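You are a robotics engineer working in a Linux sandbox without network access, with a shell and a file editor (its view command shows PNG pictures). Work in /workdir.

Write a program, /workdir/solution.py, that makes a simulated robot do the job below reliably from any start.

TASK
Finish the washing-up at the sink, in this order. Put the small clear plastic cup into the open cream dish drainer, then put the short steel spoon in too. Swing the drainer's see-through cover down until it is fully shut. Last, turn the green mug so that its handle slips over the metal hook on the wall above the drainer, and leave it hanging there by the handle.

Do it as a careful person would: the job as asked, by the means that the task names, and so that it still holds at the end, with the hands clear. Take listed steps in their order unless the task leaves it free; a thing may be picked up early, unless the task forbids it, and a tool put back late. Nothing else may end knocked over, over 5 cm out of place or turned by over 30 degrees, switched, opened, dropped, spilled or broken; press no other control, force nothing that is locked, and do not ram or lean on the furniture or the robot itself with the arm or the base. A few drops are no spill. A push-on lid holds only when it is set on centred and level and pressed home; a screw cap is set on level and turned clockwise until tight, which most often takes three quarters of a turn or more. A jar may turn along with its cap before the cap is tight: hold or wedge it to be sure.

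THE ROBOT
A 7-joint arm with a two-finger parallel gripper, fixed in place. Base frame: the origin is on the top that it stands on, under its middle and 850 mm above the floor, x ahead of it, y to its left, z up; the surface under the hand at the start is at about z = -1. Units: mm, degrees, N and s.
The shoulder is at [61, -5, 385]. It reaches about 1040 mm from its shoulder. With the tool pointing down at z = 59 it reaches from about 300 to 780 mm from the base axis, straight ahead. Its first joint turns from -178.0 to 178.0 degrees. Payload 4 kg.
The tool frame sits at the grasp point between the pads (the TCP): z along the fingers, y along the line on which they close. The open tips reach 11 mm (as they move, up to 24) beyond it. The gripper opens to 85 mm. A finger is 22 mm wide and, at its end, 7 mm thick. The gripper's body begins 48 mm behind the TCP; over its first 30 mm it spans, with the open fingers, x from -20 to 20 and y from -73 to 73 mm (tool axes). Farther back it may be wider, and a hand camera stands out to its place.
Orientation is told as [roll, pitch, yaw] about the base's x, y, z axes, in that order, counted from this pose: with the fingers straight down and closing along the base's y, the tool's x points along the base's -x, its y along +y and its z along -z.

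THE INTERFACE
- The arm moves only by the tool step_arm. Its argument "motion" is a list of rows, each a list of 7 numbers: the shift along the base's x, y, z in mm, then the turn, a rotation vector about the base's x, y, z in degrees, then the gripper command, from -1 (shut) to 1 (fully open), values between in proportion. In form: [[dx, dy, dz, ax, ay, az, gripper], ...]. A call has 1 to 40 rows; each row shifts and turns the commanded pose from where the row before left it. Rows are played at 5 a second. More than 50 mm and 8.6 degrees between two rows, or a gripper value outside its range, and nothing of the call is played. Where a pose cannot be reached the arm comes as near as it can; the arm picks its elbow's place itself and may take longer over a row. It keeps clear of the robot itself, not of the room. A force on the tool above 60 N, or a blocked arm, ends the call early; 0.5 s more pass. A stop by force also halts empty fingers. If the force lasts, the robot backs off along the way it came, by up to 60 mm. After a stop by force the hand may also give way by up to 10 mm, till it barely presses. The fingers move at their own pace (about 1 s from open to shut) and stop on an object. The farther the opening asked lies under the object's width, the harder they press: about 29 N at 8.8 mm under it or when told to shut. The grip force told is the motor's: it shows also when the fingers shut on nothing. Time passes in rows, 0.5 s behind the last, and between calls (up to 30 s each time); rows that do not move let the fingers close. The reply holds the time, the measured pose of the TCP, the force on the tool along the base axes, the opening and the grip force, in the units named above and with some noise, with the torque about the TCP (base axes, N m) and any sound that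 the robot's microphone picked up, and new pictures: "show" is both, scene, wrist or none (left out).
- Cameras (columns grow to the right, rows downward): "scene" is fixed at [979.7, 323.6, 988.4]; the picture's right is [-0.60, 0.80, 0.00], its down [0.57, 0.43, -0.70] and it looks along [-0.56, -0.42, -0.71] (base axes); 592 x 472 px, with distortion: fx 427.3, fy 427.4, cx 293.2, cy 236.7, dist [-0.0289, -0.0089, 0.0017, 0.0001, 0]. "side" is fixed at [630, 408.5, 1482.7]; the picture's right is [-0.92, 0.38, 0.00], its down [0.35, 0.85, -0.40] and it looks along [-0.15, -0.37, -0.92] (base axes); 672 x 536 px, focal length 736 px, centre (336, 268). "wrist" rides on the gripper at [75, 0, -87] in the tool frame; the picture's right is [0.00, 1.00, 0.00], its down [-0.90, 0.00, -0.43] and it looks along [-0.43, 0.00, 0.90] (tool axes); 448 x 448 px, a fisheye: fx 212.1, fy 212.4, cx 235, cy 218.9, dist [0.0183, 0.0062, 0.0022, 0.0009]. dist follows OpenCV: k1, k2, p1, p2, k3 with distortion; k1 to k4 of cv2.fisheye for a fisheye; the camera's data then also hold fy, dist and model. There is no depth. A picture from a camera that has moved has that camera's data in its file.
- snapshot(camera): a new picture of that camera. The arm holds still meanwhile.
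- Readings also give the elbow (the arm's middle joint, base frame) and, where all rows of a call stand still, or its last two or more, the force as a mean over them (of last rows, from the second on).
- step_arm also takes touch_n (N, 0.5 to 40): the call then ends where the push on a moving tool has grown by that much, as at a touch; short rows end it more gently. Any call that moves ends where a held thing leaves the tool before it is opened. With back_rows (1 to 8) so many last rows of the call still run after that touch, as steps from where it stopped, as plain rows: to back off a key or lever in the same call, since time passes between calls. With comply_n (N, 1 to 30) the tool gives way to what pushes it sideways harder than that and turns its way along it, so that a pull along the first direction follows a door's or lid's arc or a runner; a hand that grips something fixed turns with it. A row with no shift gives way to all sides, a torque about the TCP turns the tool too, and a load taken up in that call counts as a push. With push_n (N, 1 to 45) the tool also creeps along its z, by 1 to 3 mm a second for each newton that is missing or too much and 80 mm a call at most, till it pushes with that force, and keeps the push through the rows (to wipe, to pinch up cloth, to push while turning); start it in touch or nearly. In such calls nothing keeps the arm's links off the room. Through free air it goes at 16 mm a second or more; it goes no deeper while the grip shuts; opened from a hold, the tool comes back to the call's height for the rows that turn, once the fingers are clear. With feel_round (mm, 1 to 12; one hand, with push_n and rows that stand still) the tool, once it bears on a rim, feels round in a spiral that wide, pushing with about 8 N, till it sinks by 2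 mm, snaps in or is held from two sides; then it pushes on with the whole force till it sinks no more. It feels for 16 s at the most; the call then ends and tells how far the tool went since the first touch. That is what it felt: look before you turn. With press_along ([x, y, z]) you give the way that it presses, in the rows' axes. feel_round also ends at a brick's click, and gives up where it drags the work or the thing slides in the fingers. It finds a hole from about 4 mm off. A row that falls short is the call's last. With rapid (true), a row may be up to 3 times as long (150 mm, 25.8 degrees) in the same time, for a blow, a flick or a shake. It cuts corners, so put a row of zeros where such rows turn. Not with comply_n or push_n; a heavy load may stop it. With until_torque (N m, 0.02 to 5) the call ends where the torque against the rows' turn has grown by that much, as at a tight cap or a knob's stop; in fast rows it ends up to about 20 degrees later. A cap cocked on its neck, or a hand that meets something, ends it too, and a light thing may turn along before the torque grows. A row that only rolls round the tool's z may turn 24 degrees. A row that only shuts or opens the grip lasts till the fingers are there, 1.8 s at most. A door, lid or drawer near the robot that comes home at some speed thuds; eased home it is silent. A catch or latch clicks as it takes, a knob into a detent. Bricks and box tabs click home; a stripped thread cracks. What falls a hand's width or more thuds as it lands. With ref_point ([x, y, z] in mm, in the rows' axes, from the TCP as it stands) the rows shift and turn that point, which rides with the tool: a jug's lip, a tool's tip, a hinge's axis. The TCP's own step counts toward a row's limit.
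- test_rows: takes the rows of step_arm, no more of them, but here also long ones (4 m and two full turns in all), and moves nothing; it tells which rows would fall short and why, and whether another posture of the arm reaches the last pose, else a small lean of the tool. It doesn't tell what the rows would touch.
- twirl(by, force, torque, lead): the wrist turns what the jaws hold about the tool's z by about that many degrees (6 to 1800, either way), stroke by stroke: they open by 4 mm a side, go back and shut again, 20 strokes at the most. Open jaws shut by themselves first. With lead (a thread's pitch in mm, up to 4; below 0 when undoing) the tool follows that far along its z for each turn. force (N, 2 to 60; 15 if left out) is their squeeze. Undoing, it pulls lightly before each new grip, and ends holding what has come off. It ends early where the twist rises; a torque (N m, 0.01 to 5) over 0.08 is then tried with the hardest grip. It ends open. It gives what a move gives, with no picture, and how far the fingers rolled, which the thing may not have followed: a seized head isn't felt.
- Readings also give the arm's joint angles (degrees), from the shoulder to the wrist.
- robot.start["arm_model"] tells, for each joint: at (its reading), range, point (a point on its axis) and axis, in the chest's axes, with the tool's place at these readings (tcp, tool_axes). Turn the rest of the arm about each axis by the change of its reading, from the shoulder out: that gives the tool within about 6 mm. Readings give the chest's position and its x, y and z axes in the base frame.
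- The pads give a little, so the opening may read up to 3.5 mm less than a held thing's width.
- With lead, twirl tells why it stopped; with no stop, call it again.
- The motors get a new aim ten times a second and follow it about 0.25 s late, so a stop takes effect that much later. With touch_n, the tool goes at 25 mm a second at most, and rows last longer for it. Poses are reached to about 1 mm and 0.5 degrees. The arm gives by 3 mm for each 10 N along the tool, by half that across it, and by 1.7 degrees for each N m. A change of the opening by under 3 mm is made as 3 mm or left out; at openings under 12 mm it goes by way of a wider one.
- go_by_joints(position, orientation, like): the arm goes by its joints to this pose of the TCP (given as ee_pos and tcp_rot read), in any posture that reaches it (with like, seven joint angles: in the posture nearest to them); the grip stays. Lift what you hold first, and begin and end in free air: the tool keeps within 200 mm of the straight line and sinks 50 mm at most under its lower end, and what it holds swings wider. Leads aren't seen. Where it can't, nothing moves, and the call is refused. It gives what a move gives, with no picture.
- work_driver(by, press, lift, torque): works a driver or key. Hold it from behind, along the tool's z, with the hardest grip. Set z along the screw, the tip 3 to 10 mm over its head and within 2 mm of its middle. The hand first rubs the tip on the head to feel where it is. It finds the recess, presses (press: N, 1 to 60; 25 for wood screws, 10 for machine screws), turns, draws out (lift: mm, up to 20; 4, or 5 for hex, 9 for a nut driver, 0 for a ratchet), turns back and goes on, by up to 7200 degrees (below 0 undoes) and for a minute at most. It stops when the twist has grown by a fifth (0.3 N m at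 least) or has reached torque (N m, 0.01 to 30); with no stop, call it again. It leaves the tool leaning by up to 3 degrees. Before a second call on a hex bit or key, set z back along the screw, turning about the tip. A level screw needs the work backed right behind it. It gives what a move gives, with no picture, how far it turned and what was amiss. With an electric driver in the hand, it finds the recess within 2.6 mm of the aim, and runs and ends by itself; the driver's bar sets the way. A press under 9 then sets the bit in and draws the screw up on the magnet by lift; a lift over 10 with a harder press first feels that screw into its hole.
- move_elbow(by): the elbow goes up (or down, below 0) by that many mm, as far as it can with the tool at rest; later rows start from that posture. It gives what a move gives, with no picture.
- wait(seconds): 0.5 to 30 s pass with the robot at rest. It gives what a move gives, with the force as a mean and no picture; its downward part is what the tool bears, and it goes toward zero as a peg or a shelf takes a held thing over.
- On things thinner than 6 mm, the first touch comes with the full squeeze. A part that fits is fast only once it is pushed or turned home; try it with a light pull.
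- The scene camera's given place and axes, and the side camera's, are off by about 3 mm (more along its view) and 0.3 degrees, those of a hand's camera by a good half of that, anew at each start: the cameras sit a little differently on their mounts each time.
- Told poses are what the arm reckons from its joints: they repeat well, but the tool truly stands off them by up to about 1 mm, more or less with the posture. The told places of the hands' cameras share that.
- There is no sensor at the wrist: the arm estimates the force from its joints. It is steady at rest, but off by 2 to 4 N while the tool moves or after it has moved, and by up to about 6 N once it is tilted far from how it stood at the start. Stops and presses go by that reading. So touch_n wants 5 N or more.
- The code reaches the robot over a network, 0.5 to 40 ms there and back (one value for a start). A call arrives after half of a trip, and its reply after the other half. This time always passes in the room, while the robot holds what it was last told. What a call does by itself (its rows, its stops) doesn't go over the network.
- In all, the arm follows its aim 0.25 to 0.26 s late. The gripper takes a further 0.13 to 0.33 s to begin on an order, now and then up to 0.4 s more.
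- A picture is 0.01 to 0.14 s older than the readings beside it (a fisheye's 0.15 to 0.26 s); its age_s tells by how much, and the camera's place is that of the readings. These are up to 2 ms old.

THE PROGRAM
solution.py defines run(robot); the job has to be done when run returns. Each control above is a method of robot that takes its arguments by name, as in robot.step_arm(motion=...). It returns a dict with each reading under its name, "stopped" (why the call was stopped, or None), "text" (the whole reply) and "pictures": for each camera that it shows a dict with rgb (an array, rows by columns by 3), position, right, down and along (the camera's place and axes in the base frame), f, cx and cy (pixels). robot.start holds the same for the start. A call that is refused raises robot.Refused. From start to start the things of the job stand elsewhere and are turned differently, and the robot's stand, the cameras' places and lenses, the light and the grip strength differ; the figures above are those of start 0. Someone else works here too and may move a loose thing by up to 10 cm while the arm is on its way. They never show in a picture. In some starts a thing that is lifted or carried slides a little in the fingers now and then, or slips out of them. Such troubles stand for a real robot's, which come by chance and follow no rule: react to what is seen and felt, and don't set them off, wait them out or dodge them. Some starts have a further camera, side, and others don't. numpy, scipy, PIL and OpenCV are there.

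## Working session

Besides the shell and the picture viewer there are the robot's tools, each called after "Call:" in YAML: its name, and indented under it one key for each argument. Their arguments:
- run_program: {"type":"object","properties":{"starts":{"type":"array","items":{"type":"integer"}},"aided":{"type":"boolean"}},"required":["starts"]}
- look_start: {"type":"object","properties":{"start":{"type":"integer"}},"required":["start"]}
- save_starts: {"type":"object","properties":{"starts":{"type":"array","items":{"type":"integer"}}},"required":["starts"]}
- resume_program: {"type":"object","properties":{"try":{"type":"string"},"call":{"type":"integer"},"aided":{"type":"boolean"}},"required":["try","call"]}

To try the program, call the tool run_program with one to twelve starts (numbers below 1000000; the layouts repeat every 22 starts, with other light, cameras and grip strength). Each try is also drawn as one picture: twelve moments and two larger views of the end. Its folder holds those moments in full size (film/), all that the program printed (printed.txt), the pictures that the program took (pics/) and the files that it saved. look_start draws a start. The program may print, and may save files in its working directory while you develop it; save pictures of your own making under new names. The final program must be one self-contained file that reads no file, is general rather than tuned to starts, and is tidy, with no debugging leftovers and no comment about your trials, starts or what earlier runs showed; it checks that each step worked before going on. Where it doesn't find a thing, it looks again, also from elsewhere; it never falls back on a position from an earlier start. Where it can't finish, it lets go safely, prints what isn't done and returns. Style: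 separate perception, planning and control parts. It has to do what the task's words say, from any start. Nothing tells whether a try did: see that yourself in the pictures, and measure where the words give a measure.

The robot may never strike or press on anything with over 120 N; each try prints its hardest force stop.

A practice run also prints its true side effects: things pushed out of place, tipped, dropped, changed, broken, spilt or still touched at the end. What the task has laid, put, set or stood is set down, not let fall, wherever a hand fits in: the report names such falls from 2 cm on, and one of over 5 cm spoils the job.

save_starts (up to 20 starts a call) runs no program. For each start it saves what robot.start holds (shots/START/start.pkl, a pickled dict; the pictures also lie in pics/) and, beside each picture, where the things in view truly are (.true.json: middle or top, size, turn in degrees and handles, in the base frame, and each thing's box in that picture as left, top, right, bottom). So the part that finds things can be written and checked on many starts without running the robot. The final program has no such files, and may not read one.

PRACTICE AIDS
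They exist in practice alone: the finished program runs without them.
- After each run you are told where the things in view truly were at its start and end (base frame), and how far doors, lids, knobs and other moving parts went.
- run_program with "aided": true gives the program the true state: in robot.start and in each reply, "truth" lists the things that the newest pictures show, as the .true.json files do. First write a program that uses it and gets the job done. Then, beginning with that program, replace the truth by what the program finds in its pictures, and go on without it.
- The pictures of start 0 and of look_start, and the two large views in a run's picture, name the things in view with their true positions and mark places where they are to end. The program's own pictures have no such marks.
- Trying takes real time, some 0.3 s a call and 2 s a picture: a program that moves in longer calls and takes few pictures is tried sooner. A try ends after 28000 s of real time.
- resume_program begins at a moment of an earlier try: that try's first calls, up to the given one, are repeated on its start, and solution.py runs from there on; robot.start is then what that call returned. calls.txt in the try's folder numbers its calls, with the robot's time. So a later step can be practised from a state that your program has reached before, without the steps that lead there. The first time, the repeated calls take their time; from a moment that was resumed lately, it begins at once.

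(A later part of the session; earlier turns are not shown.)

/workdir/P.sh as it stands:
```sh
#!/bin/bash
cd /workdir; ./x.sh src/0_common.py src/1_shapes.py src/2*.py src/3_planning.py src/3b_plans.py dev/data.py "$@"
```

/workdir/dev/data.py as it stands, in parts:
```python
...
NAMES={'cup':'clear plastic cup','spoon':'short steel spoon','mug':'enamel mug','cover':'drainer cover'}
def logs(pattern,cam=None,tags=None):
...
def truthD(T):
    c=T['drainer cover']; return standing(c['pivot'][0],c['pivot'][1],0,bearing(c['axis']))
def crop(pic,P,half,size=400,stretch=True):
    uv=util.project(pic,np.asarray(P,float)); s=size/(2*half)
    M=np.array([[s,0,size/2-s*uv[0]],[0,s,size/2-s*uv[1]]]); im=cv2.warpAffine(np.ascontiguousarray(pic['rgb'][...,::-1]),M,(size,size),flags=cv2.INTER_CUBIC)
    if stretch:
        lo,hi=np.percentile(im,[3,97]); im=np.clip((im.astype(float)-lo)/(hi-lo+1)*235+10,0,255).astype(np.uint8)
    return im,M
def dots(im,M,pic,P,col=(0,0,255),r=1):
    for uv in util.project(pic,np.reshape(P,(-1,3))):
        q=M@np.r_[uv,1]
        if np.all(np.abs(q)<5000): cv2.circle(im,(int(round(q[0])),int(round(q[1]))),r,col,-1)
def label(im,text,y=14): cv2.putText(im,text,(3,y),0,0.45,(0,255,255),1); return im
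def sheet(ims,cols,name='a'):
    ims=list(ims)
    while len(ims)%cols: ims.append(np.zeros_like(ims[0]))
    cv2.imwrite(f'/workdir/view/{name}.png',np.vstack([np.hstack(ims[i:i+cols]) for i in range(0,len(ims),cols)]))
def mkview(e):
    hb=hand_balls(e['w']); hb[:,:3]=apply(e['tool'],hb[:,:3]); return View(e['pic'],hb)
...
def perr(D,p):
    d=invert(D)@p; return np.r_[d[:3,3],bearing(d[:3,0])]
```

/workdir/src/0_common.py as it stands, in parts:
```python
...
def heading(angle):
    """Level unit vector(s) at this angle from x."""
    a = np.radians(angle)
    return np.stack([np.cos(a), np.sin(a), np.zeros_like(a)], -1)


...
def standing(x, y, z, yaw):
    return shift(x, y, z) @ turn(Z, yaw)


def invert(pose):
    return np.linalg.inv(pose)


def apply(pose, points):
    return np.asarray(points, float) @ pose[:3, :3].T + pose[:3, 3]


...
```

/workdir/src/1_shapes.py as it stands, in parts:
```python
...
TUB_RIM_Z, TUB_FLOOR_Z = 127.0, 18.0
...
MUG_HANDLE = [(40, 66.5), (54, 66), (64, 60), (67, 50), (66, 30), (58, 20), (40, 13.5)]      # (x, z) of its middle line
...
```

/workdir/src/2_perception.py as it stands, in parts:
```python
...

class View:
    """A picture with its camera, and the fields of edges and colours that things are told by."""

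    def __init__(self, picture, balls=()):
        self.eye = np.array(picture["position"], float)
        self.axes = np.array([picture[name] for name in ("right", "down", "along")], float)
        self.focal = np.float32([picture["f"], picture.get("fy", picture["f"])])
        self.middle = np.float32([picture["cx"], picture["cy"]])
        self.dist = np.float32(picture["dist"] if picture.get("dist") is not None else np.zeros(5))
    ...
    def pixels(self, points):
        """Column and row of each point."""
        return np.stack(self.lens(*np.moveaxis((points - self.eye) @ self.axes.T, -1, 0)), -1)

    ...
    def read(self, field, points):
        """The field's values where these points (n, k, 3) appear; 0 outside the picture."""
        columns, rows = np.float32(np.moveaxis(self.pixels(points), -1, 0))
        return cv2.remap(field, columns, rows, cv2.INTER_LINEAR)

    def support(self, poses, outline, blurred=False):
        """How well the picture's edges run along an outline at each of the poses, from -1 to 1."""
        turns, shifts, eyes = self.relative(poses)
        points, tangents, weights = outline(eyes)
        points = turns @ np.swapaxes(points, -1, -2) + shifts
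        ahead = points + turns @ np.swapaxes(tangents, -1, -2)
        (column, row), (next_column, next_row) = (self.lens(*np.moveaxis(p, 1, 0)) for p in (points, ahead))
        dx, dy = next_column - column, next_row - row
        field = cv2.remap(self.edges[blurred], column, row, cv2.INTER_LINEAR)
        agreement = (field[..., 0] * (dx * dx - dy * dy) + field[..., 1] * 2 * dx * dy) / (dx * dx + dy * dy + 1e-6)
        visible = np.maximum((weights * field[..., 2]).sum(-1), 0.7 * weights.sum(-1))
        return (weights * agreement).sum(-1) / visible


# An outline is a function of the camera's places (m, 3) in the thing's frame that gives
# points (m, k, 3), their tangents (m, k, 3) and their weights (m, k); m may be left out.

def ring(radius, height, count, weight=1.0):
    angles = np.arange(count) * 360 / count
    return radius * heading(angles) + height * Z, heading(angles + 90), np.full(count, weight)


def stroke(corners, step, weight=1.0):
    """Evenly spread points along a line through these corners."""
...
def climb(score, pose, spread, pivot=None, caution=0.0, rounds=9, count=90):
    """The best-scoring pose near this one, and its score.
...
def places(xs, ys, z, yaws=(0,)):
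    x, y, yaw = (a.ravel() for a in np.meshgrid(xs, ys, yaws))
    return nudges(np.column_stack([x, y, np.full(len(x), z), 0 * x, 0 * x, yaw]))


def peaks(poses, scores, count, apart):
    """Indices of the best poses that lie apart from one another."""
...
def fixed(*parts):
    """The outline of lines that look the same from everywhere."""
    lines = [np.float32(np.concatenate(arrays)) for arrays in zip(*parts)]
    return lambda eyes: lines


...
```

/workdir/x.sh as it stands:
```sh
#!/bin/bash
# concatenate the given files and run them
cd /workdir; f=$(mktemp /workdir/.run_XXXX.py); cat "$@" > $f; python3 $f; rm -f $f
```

View /workdir/view/a.png

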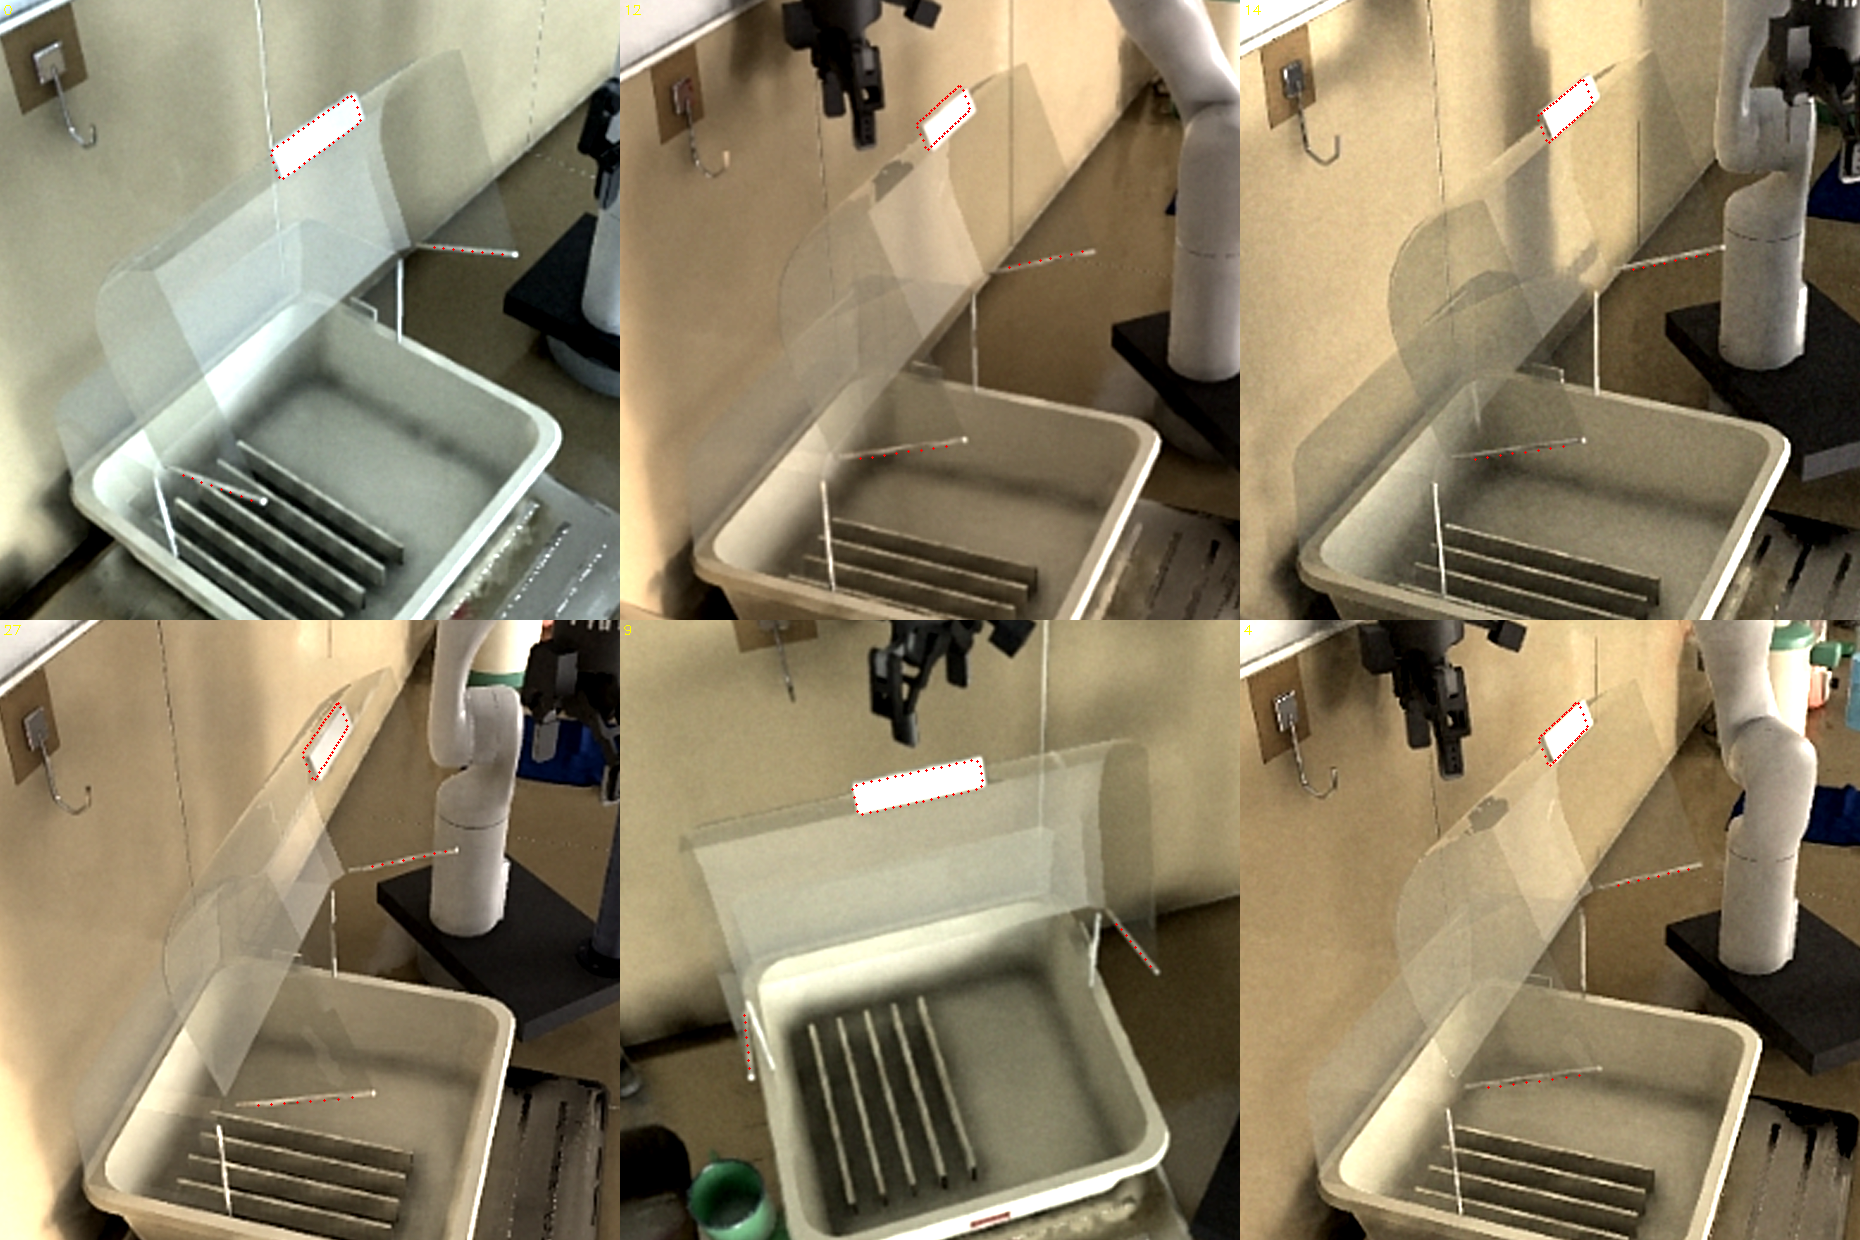

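```bash
cd /workdir; cat >> src/2_perception.py <<'EOF'


def spoon_lines(tail=-62,neck=15,w0=7.5,w1=6,cx=41,a=26.5,b=20,z0=3,z1=9,z2=11):
    bowl = [(cx + a * np.cos(t), b * np.sin(t), z2) for t in np.radians(np.linspace(-160, 160, 25))]
    return fixed(stroke([(neck, w1, z1), (tail, w0, z0), (tail, -w0, z0), (neck, -w1, z1)], 5), stroke(bowl, 5))

SPOON_OUTLINE = spoon_lines()
EOF
cat >> dev/data.py <<'EOF'
def tspoon(e):
    t=e['T'][NAMES['spoon']]; c=t['centre']; return standing(c[0],c[1],c[2]-4,t['yaw']+90)
def tmug(e):
    t=e['T'][NAMES['mug']]; c=np.array(t['centre'],float); return standing(*(c-15.5*heading(t['yaw'])-39*Z),t['yaw'])
EOF
cat > dev/p11.py <<'EOF'
ims=[]
for tag in ('survey','spoonhover','spoonleft','spoonlifted'):
  for e in list(logs('013_start[23456]','wrist',[tag]))[:5]:
    p=tspoon(e); im,M=crop(e['pic'],p[:3,3],70 if tag!='spoonlifted' else 130,380); dots(im,M,e['pic'],apply(p,SPOON_OUTLINE(0)[0])); ims.append(label(im,e['id']))
sheet(ims,5)
EOF
./P.sh dev/p11.py
```

```text
(no output)
```

View /workdir/view/a.png

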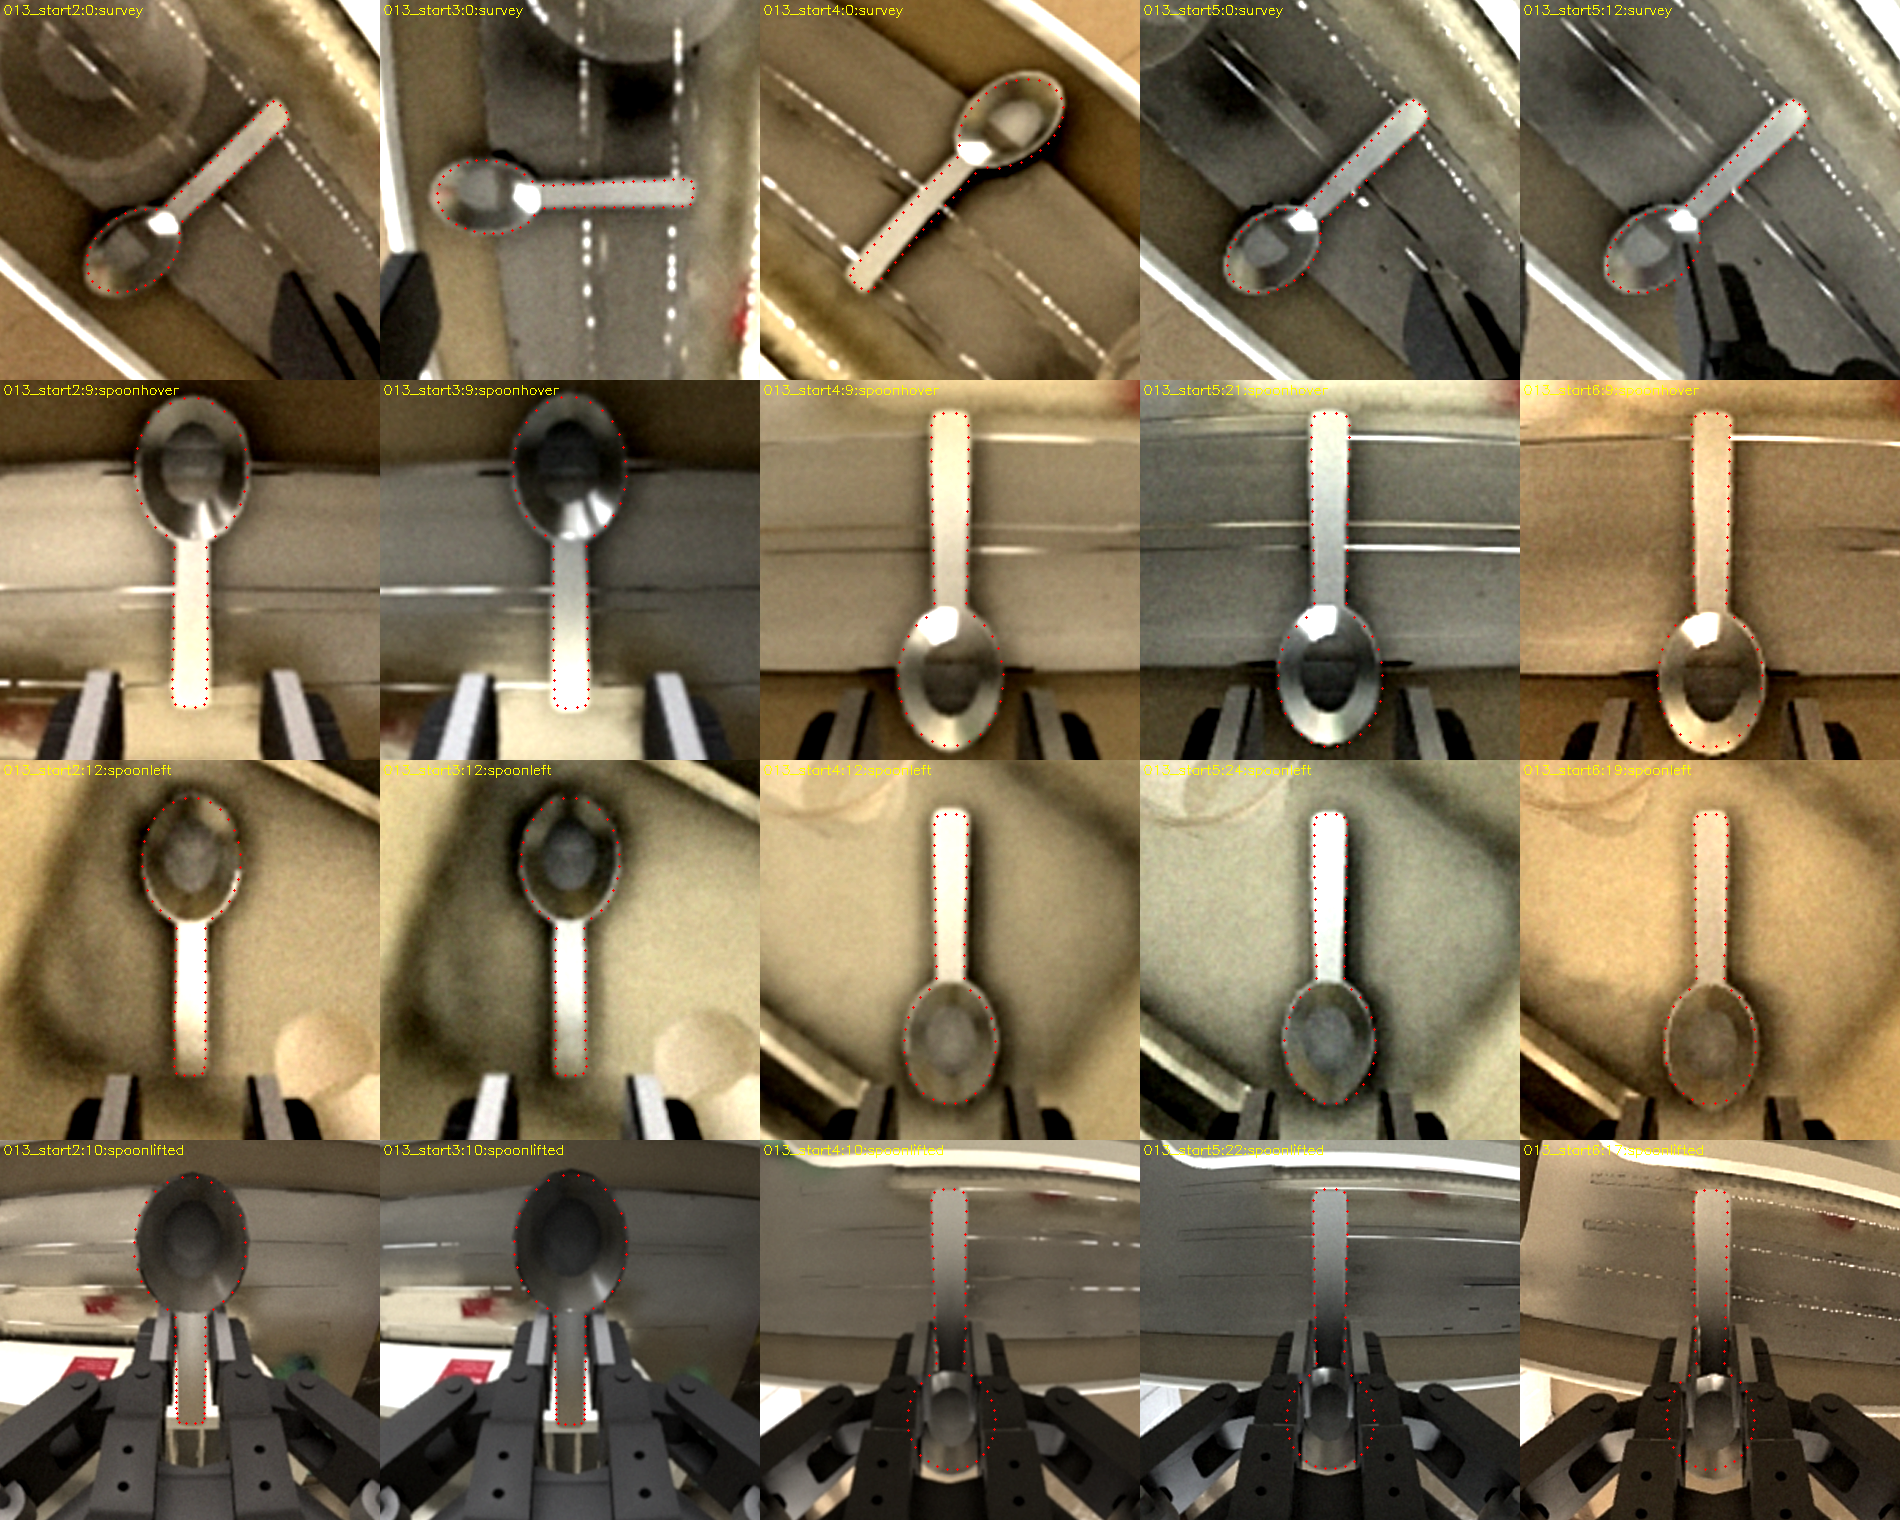

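```bash
cd /workdir; cat > dev/p12.py <<'EOF'
for e in logs('01[23]_start*','wrist'):
    if NAMES['spoon'] not in e['live'] or e['tag'] not in('survey','spoonhover','spoonleft','drainer','trouble','cuphover'): continue
    v=mkview(e); D=truthD(e['T']); p0=tspoon(e); t=e['T'][NAMES['spoon']]
    uv=v.pixels(p0[:3,3])
    if v.read(v.clear,p0[None,None,:3,3])[0,0]<0.5 or t['foot_top_z'][0]>30: continue
    t0=time.time()
    G=D@places(np.arange(-200,340,5.),np.arange(-100,400,5.),p0[2,3],np.arange(0,360,8))
    s=np.concatenate([v.support(g,SPOON_OUTLINE,True) for g in np.array_split(G,40)]); res=[]
    for i in peaks(G,s,8,25):
        p,sc=climb(lambda P:v.support(P,SPOON_OUTLINE),G[i],[3,3,0,0,0,3],rounds=6,count=56); res.append((sc,np.linalg.norm(p[:2,3]-p0[:2,3])+(100*(p[:3,0]@p0[:3,0]<0) if t['tilt']<90 else 0),s[i],p))
    good=[r for r in res if r[1]<12]; bad=[r for r in res if r[1]>=12]
    g=max(good,key=lambda r:r[0]) if good else None; b=max(bad,key=lambda r:r[0])
    print(f"{e['id']:32s} tilt {t['tilt']} dist {np.linalg.norm(v.eye-p0[:3,3]):4.0f} true {g[0] if g else 0:.2f} ({g[2] if g else 0:.2f}) err {perr(p0,g[3])[[0,1,3]] if g else ''} false {b[0]:.2f} ({b[2]:.2f}) at {apply(invert(D),b[3][:3,3])[:2]} {b[1]:.0f} t {time.time()-t0:.2f}")
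EOF
./P.sh dev/p12.py
```

```text
012_start0:0:survey              tilt 4 dist  293 true 0.00 (0.00) err  false 0.57 (0.50) at [-10.   -4.5] 332 t 2.00
012_start0:3:cuphover            tilt 4 dist  273 true 0.00 (0.00) err  false 0.66 (0.62) at [-16.  -95.5] 421 t 1.58
012_start0:11:survey             tilt 4 dist  294 true 0.69 (0.49) err [ 0.9  0.7 -0.3] false 0.56 (0.46) at [36.2 62.6] 355 t 1.97
012_start1:0:survey              tilt 4 dist  292 true 0.66 (0.49) err [-1.1  1.8 -0.3] false 0.54 (0.47) at [33.  66.2] 253 t 2.20
012_start1:3:cuphover            tilt 4 dist  326 true 0.00 (0.00) err  false 0.67 (0.61) at [-51.9 -52.4] 492 t 1.77
012_start1:4:cuphover            tilt 4 dist  320 true 0.00 (0.00) err  false 0.49 (0.37) at [216. 266.] 132 t 2.09
012_start1:10:spoonhover         tilt 4 dist  225 true 0.65 (0.39) err [ 1.7  1.1 -0. ] false 0.45 (0.36) at [-61.5 217.1] 181 t 1.63
012_start1:13:spoonleft          tilt 4 dist  272 true 0.69 (0.53) err [2.8 1.5 0.3] false 0.58 (0.49) at [164.  -65.1] 410 t 2.28
012_start1:16:drainer            tilt 4 dist  430 true 0.75 (0.62) err [ 3.3 -0.2  0.3] false 0.51 (0.42) at [103.3  76.3] 189 t 1.70
013_start0:0:survey              tilt 4 dist  293 true 0.00 (0.00) err  false 0.56 (0.51) at [-9.3  2.4] 325 t 1.55
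013_start0:3:cuphover            tilt 4 dist  273 true 0.00 (0.00) err  false 0.70 (0.64) at [-19.8 -96.5] 423 t 1.91
013_start0:11:survey             tilt 4 dist  293 true 0.63 (0.42) err [ 1.  -1.2 -0.3] false 0.56 (0.46) at [38.8 23.1] 393 t 1.60
013_start0:20:spoonhover         tilt 4 dist  226 true 0.68 (0.46) err [-0.8  0.7 -0.2] false 0.53 (0.43) at [-41.1 198.1] 175 t 1.66
013_start0:21:trouble            tilt 4 dist  241 true 0.63 (0.43) err [-1.   0.5  0.8] false 0.53 (0.48) at [  4.4 189. ] 232 t 1.63
013_start0:27:spoonhover         tilt 4 dist  226 true 0.64 (0.41) err [-1.9  0.7  0.3] false 0.44 (0.37) at [ -5.4 195.5] 133 t 1.57
013_start0:28:trouble            tilt 180 dist  285 true 0.00 (0.00) err  false 0.48 (0.41) at [ 31.1 196.3] 116 t 1.87
013_start2:0:survey              tilt 4 dist  293 true 0.00 (0.00) err  false 0.55 (0.47) at [38.6 25.8] 390 t 1.94
013_start2:3:cuphover            tilt 4 dist  237 true 0.59 (0.38) err [ 0.6 -0.7 -0.9] false 0.44 (0.39) at [-59.7 192.6] 292 t 1.68
013_start2:9:spoonhover          tilt 4 dist  226 true 0.63 (0.38) err [ 0.3 -0.9 -0.2] false 0.44 (0.41) at [-63.1 191.3] 296 t 1.72
013_start2:12:spoonleft          tilt 4 dist  255 true 0.65 (0.48) err [ 0.9 -0.6  0.3] false 0.65 (0.52) at [128.1 -73.5] 393 t 1.89
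013_start2:15:drainer            tilt 4 dist  433 true 0.74 (0.63) err [-0.3  0.9  1.3] false 0.53 (0.46) at [157.8 -62.3] 409 t 1.59
013_start3:0:survey              tilt 4 dist  293 true 0.00 (0.00) err  false 0.58 (0.52) at [-7.5  4.9] 322 t 1.57
013_start3:3:cuphover            tilt 4 dist  263 true 0.52 (0.34) err [2.8 0.3 0.1] false 0.46 (0.41) at [ -10.8 -107.3] 431 t 1.55
013_start3:9:spoonhover          tilt 4 dist  225 true 0.57 (0.33) err [ 0.   0.1 -0.5] false 0.47 (0.41) at [-69.8 189.1] 303 t 1.57
013_start3:12:spoonleft          tilt 4 dist  256 true 0.65 (0.50) err [2.2 0.5 0.6] false 0.63 (0.53) at [128.2 -71.3] 391 t 1.83
013_start3:15:drainer            tilt 4 dist  433 true 0.74 (0.61) err [2.  1.8 1.6] false 0.53 (0.45) at [122.3  93.7] 213 t 1.66
013_start4:0:survey              tilt 4 dist  293 true 0.66 (0.48) err [-1.4  1.8  0.3] false 0.53 (0.48) at [31.5 36.8] 282 t 1.73
013_start4:3:cuphover            tilt 4 dist  226 true 0.69 (0.54) err [-0.6  2.1 -0.5] false 0.55 (0.47) at [-75.8  32.7] 326 t 1.67
013_start4:9:spoonhover          tilt 4 dist  225 true 0.00 (0.00) err  false 0.54 (0.40) at [-110.   120.5] 279 t 1.74
013_start4:12:spoonleft          tilt 4 dist  259 true 0.70 (0.50) err [-1.1  0.2  0.5] false 0.58 (0.50) at [168.9 -64.3] 404 t 1.63
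013_start5:0:survey              tilt 4 dist  293 true 0.64 (0.45) err [-0.4 -1.8 -0.2] false 0.57 (0.48) at [39.4 19.9] 396 t 1.75
013_start5:3:cuphover            tilt 4 dist  283 true 0.61 (0.37) err [-0.9 -0.3  0.5] false 0.48 (0.43) at [-11.1 -98.9] 423 t 1.77
013_start5:6:trouble             tilt 4 dist  224 true 0.60 (0.41) err [-1.6 -1.1  0.6] false 0.50 (0.40) at [-174.3  288.2] 367 t 1.43
013_start5:12:survey             tilt 4 dist  293 true 0.60 (0.41) err [-0.2 -1.9 -0.2] false 0.56 (0.47) at [39.6 20.7] 395 t 1.60
013_start5:15:cuphover           tilt 4 dist  300 true 0.56 (0.40) err [ 0.2 -0.9  1.1] false 0.52 (0.47) at [-196.7  -49.1] 462 t 1.92
013_start5:21:spoonhover         tilt 4 dist  225 true 0.00 (0.00) err  false 0.45 (0.39) at [128.6 199.5] 118 t 1.68
013_start5:24:spoonleft          tilt 4 dist  259 true 0.72 (0.51) err [-1.  -0.8 -0. ] false 0.54 (0.49) at [152.1  -2.9] 357 t 1.72
013_start5:27:drainer            tilt 4 dist  434 true 0.62 (0.46) err [ 0.9 -2.2 -0.5] false 0.55 (0.49) at [151.1  68.2] 232 t 1.57
013_start6:0:survey              tilt 4 dist  293 true 0.00 (0.00) err  false 0.55 (0.46) at [  71.3 -100.6] 512 t 1.57
013_start6:3:cuphover            tilt 4 dist  248 true 0.65 (0.47) err [-0.8  2.1  0.2] false 0.53 (0.47) at [-147.9   -8.6] 400 t 1.59
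013_start6:9:spoonhover          tilt 4 dist  225 true 0.60 (0.37) err [1.  0.7 0.1] false 0.50 (0.40) at [-100.8  115.2] 275 t 1.66
013_start6:10:trouble            tilt 4 dist  273 true 0.64 (0.39) err [-0.8  0.6  0.8] false 0.54 (0.44) at [-22.8 -41.4] 473 t 1.43
013_start6:16:spoonhover         tilt 4 dist  224 true 0.60 (0.37) err [0.6 0.8 0.8] false 0.42 (0.36) at [134.5 197.4] 212 t 1.61
013_start6:19:spoonleft          tilt 4 dist  259 true 0.72 (0.49) err [-0.3  0.4  0.6] false 0.57 (0.48) at [171.5 -64.7] 406 t 1.37
```

```bash
cd /workdir; python3 - <<'EOF'
s=open('src/2_perception.py').read()
old=s[s.index("        dx, dy = next_column - column"):s.index("# An outline is")]
new='''        dx, dy = next_column - column, next_row - row
        field = cv2.remap(self.edges[blurred], column, row, cv2.INTER_LINEAR)
        share = weights / (dx * dx + dy * dy + 1e-6)
        cosines, sines = share * (dx * dx - dy * dy), share * 2 * dx * dy
        total = weights.sum(-1)
        agreement = (cosines * field[..., 0] + sines * field[..., 1]).sum(-1)
        mean = (weights[..., None] * field).sum(-2)
        streaks = (cosines.sum(-1) * mean[:, 0] + sines.sum(-1) * mean[:, 1]) / total
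        return (agreement - PS['l'] * streaks) / np.maximum(mean[:, 2], 0.7 * total)


'''
s=s.replace(old,new).replace("class View:","PS=dict(l=1.0)\nclass View:")
open('src/2_perception.py','w').write(s)
EOF
cat > dev/p13.py <<'EOF'
E=[]
for e in logs('013_start*','wrist'):
    if NAMES['spoon'] not in e['live'] or e['tag'] not in('survey','spoonhover','spoonleft','trouble'): continue
    v=mkview(e); p0=tspoon(e); t=e['T'][NAMES['spoon']]
    if v.read(v.clear,p0[None,None,:3,3])[0,0]<0.5 or t['foot_top_z'][0]>30 or t['tilt']>90: continue
    E.append((v,truthD(e['T']),p0,e['id']))
def ev(O):
    T=[];F=[];TB=[];FB=[]
    for v,D,p0,id in E:
        G=D@places(np.arange(-200,340,8.),np.arange(-100,400,8.),p0[2,3],np.arange(0,360,15)); G=G[np.linalg.norm(G[:,:2,3]-p0[:2,3],axis=1)>40]
        s=np.concatenate([v.support(g,O,True) for g in np.array_split(G,20)])
        F.append(max(climb(lambda P:v.support(P,O),G[i],[4,4,0,0,0,5],rounds=4,count=42)[1] for i in peaks(G,s,4,20))); FB.append(s.max())
        T.append(climb(lambda P:v.support(P,O),p0,[2,2,0,0,0,1],rounds=4,count=42)[1]); TB.append(v.support(p0[None],O,True)[0])
    T=np.array(T);F=np.array(F)
    return f'true {T.mean():.3f} min {np.sort(T)[:3].round(2).tolist()} false {F.mean():.3f} max {np.sort(F)[-3:].round(2).tolist()} d {(T.mean()-F.mean())/np.hypot(T.std(),F.std()):.2f} blurred {np.mean(TB):.2f} {np.min(TB):.2f} vs {np.mean(FB):.2f} {np.max(FB):.2f}'
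print(len(E))
for l in (0,0.7,1,1.3): PS['l']=l; print(l,ev(SPOON_OUTLINE))
PS['l']=1
for kw in (dict(cx=41.5,a=27.5),dict(b=19),dict(w0=7,w1=6.3),dict(tail=-63)): print(kw,ev(spoon_lines(**kw)))
EOF
./P.sh dev/p13.py
```

```text
24
0 true 0.626 min [0.55, 0.56, 0.57] false 0.531 max [0.58, 0.63, 0.65] d 1.30 blurred 0.45 0.38 vs 0.44 0.53
0.7 true 0.442 min [0.36, 0.36, 0.39] false 0.303 max [0.34, 0.35, 0.36] d 2.55 blurred 0.32 0.26 vs 0.23 0.27
1 true 0.363 min [0.28, 0.28, 0.3] false 0.268 max [0.31, 0.32, 0.35] d 1.70 blurred 0.26 0.20 vs 0.21 0.26
1.3 true 0.286 min [0.19, 0.19, 0.21] false 0.282 max [0.31, 0.32, 0.36] d 0.06 blurred 0.20 0.14 vs 0.22 0.27
{'cx': 41.5, 'a': 27.5} true 0.381 min [0.29, 0.3, 0.3] false 0.267 max [0.31, 0.33, 0.35] d 2.04 blurred 0.27 0.19 vs 0.20 0.26
{'b': 19} true 0.352 min [0.26, 0.26, 0.29] false 0.262 max [0.3, 0.32, 0.34] d 1.58 blurred 0.25 0.19 vs 0.20 0.25
{'w0': 7, 'w1': 6.3} true 0.358 min [0.27, 0.27, 0.29] false 0.268 max [0.31, 0.31, 0.35] d 1.61 blurred 0.26 0.20 vs 0.21 0.25
{'tail': -63} true 0.369 min [0.28, 0.28, 0.29] false 0.268 max [0.31, 0.31, 0.35] d 1.81 blurred 0.26 0.20 vs 0.21 0.25
```

```bash
cd /workdir; python3 - <<'EOF'
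s=open('dev/p13.py').read().split("def ev(O)")[0]
s+='''
def hidden(v,D,G):
    e=apply(invert(D),v.eye); p=apply(invert(D),G[:,:3,3]); k=((TUB_RIM_Z-p[:,2])/(e[2]-p[:,2]))[:,None]; q=p+k*(e-p)
    ins=lambda q,m:(np.abs(q[:,0])<198+m)&(q[:,1]<223+m)
    return ins(q,0)|ins(p,-25)
def ev(O,N=None,k=0,show=False):
    T=[];F=[];TB=[];FB=[]
    for v,D,p0,id in E:
        sc=lambda P,b=False:v.support(P,O,b)-(k*np.maximum(v.support(P,N,b),0) if N else 0)
        if p0[2,3]<10: G=D@places(np.arange(-200,340,8.),np.arange(-100,400,8.),p0[2,3],np.arange(0,360,15)); G=G[~hidden(v,D,G)]
        else: G=D@places(np.arange(-160,-10,5.),np.arange(-110,180,5.),p0[2,3],np.arange(0,360,10))
        G=G[np.linalg.norm(G[:,:2,3]-p0[:2,3],axis=1)>40]
        s=np.concatenate([v.support(g,O,True) for g in np.array_split(G,20)])
        f=max((climb(sc,G[i],[4,4,0,0,0,5],rounds=4,count=42) for i in peaks(G,s,5,20)),key=lambda f:f[1]); F.append(f[1]); FB.append(s.max())
        T.append(climb(sc,p0,[2,2,0,0,0,1],rounds=4,count=42)[1]); TB.append(v.support(p0[None],O,True)[0])
        if show: print(id,round(T[-1],2),round(f[1],2),perr(D,f[0]))
    T=np.array(T);F=np.array(F)
    return f'true {T.mean():.3f} min {np.sort(T)[:3].round(2).tolist()} false {F.mean():.3f} max {np.sort(F)[-3:].round(2).tolist()} d {(T.mean()-F.mean())/np.hypot(T.std(),F.std()):.2f} blurred {np.mean(TB):.2f} {np.min(TB):.2f} vs {np.mean(FB):.2f} {np.max(FB):.2f}'
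O=spoon_lines(cx=41.5,a=27.5,tail=-63)
for l in (0.5,0.6,0.7,0.8): PS['l']=l; print(l,ev(O,show=l==0.7))
N=fixed(stroke([(10,0,9),(-58,0,3)],5),stroke([(10,14,9),(-58,15,3)],5),stroke([(10,-14,9),(-58,-15,3)],5))
for l in (0.4,0.6):
  for k in (0.5,1): PS['l']=l; print(l,k,ev(O,N,k))
'''
open('dev/p14.py','w').write(s)
EOF
./P.sh dev/p14.py
```

```text
0.5 true 0.513 min [0.44, 0.44, 0.45] false 0.316 max [0.36, 0.36, 0.37] d 3.91 blurred 0.36 0.29 vs 0.24 0.29
0.6 true 0.487 min [0.41, 0.41, 0.42] false 0.300 max [0.35, 0.35, 0.36] d 3.58 blurred 0.35 0.27 vs 0.23 0.28
013_start0:0:survey 0.43 0.3 [136.1 355.5   3.  166.7]
013_start0:11:survey 0.47 0.28 [140.3 354.5   3.  165.8]
013_start0:20:spoonhover 0.53 0.27 [ 138.4  353.6    3.  -170.6]
013_start0:21:trouble 0.5 0.28 [124.5 344.3   3.  179.6]
013_start0:27:spoonhover 0.5 0.25 [264.  394.5   3.  -26.9]
013_start2:0:survey 0.39 0.31 [ 44.9 353.1   3.    9.9]
013_start2:9:spoonhover 0.49 0.27 [265.5 361.4   3.   20.3]
013_start2:12:spoonleft 0.48 0.26 [-132.7  102.9   17.  -157.2]
013_start3:0:survey 0.39 0.25 [274.1 357.1   3.   17. ]
013_start3:9:spoonhover 0.45 0.26 [-138.8  341.8    3.  -167.4]
013_start3:12:spoonleft 0.47 0.33 [-131.4  103.8   17.  -155.6]
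013_start4:0:survey 0.48 0.32 [ 46.7 356.3   3.  -11.1]
013_start4:9:spoonhover 0.44 0.27 [263.3 359.6   3.   16.5]
013_start4:12:spoonleft 0.53 0.35 [ -11.7  174.7   17.  -131.9]
013_start5:0:survey 0.45 0.31 [139.8 351.6   3.  168.3]
013_start5:6:trouble 0.38 0.25 [-108.4  255.7    3.  -173.6]
013_start5:12:survey 0.44 0.26 [269.4 356.3   3.   15.3]
013_start5:21:spoonhover 0.45 0.26 [256.6 357.2   3.   17.2]
013_start5:24:spoonleft 0.53 0.34 [ -16.2  174.7   17.  -126.8]
013_start6:0:survey 0.42 0.3 [134.8 352.9   3.  166.1]
013_start6:9:spoonhover 0.46 0.31 [-135.1  299.4    3.   179.1]
013_start6:10:trouble 0.43 0.26 [234.2 179.6   3.   -2. ]
013_start6:16:spoonhover 0.46 0.24 [221.6 185.1   3.  163.5]
013_start6:19:spoonleft 0.52 0.34 [ -13.8  176.    17.  -129.8]
0.7 true 0.462 min [0.38, 0.39, 0.39] false 0.286 max [0.34, 0.34, 0.35] d 3.27 blurred 0.33 0.25 vs 0.22 0.27
0.8 true 0.436 min [0.35, 0.36, 0.36] false 0.278 max [0.32, 0.33, 0.34] d 2.98 blurred 0.31 0.23 vs 0.21 0.26
0.4 0.5 true 0.476 min [0.38, 0.4, 0.41] false 0.266 max [0.35, 0.37, 0.37] d 3.31 blurred 0.38 0.32 vs 0.26 0.30
0.4 1 true 0.415 min [0.28, 0.3, 0.31] false 0.214 max [0.35, 0.37, 0.37] d 1.96 blurred 0.38 0.32 vs 0.26 0.30
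0.6 0.5 true 0.446 min [0.36, 0.37, 0.37] false 0.263 max [0.34, 0.35, 0.36] d 3.22 blurred 0.35 0.27 vs 0.23 0.28
0.6 1 true 0.404 min [0.3, 0.32, 0.33] false 0.239 max [0.34, 0.35, 0.36] d 2.18 blurred 0.35 0.27 vs 0.23 0.28
```

```bash
cd /workdir; sed -i "s/PS\['l'\]/0.5/; /^PS=dict(l=1.0)/d" src/2_perception.py; cat > dev/p15.py <<'EOF'
ims=[]
H=np.array([(x,0,z) for x,z in MUG_HANDLE])
for tag in ('mugview','mughover','muggrip','prehang'):
  for e in list(logs('013_start[23456]','wrist',[tag]))[:5]:
    p=tmug(e); im,M=crop(e['pic'],apply(p,(10,0,60)),70 if tag in('mugview','mughover') else 150,380,False)
    if tag!='prehang': dots(im,M,e['pic'],apply(p,np.vstack([ring(39,78,36)[0],ring(38,0,24)[0],stroke(H,5)[0]])))
    ims.append(label(im,e['id']))
sheet(ims,5)
EOF
./P.sh dev/p15.py
```

```text
(no output)
```

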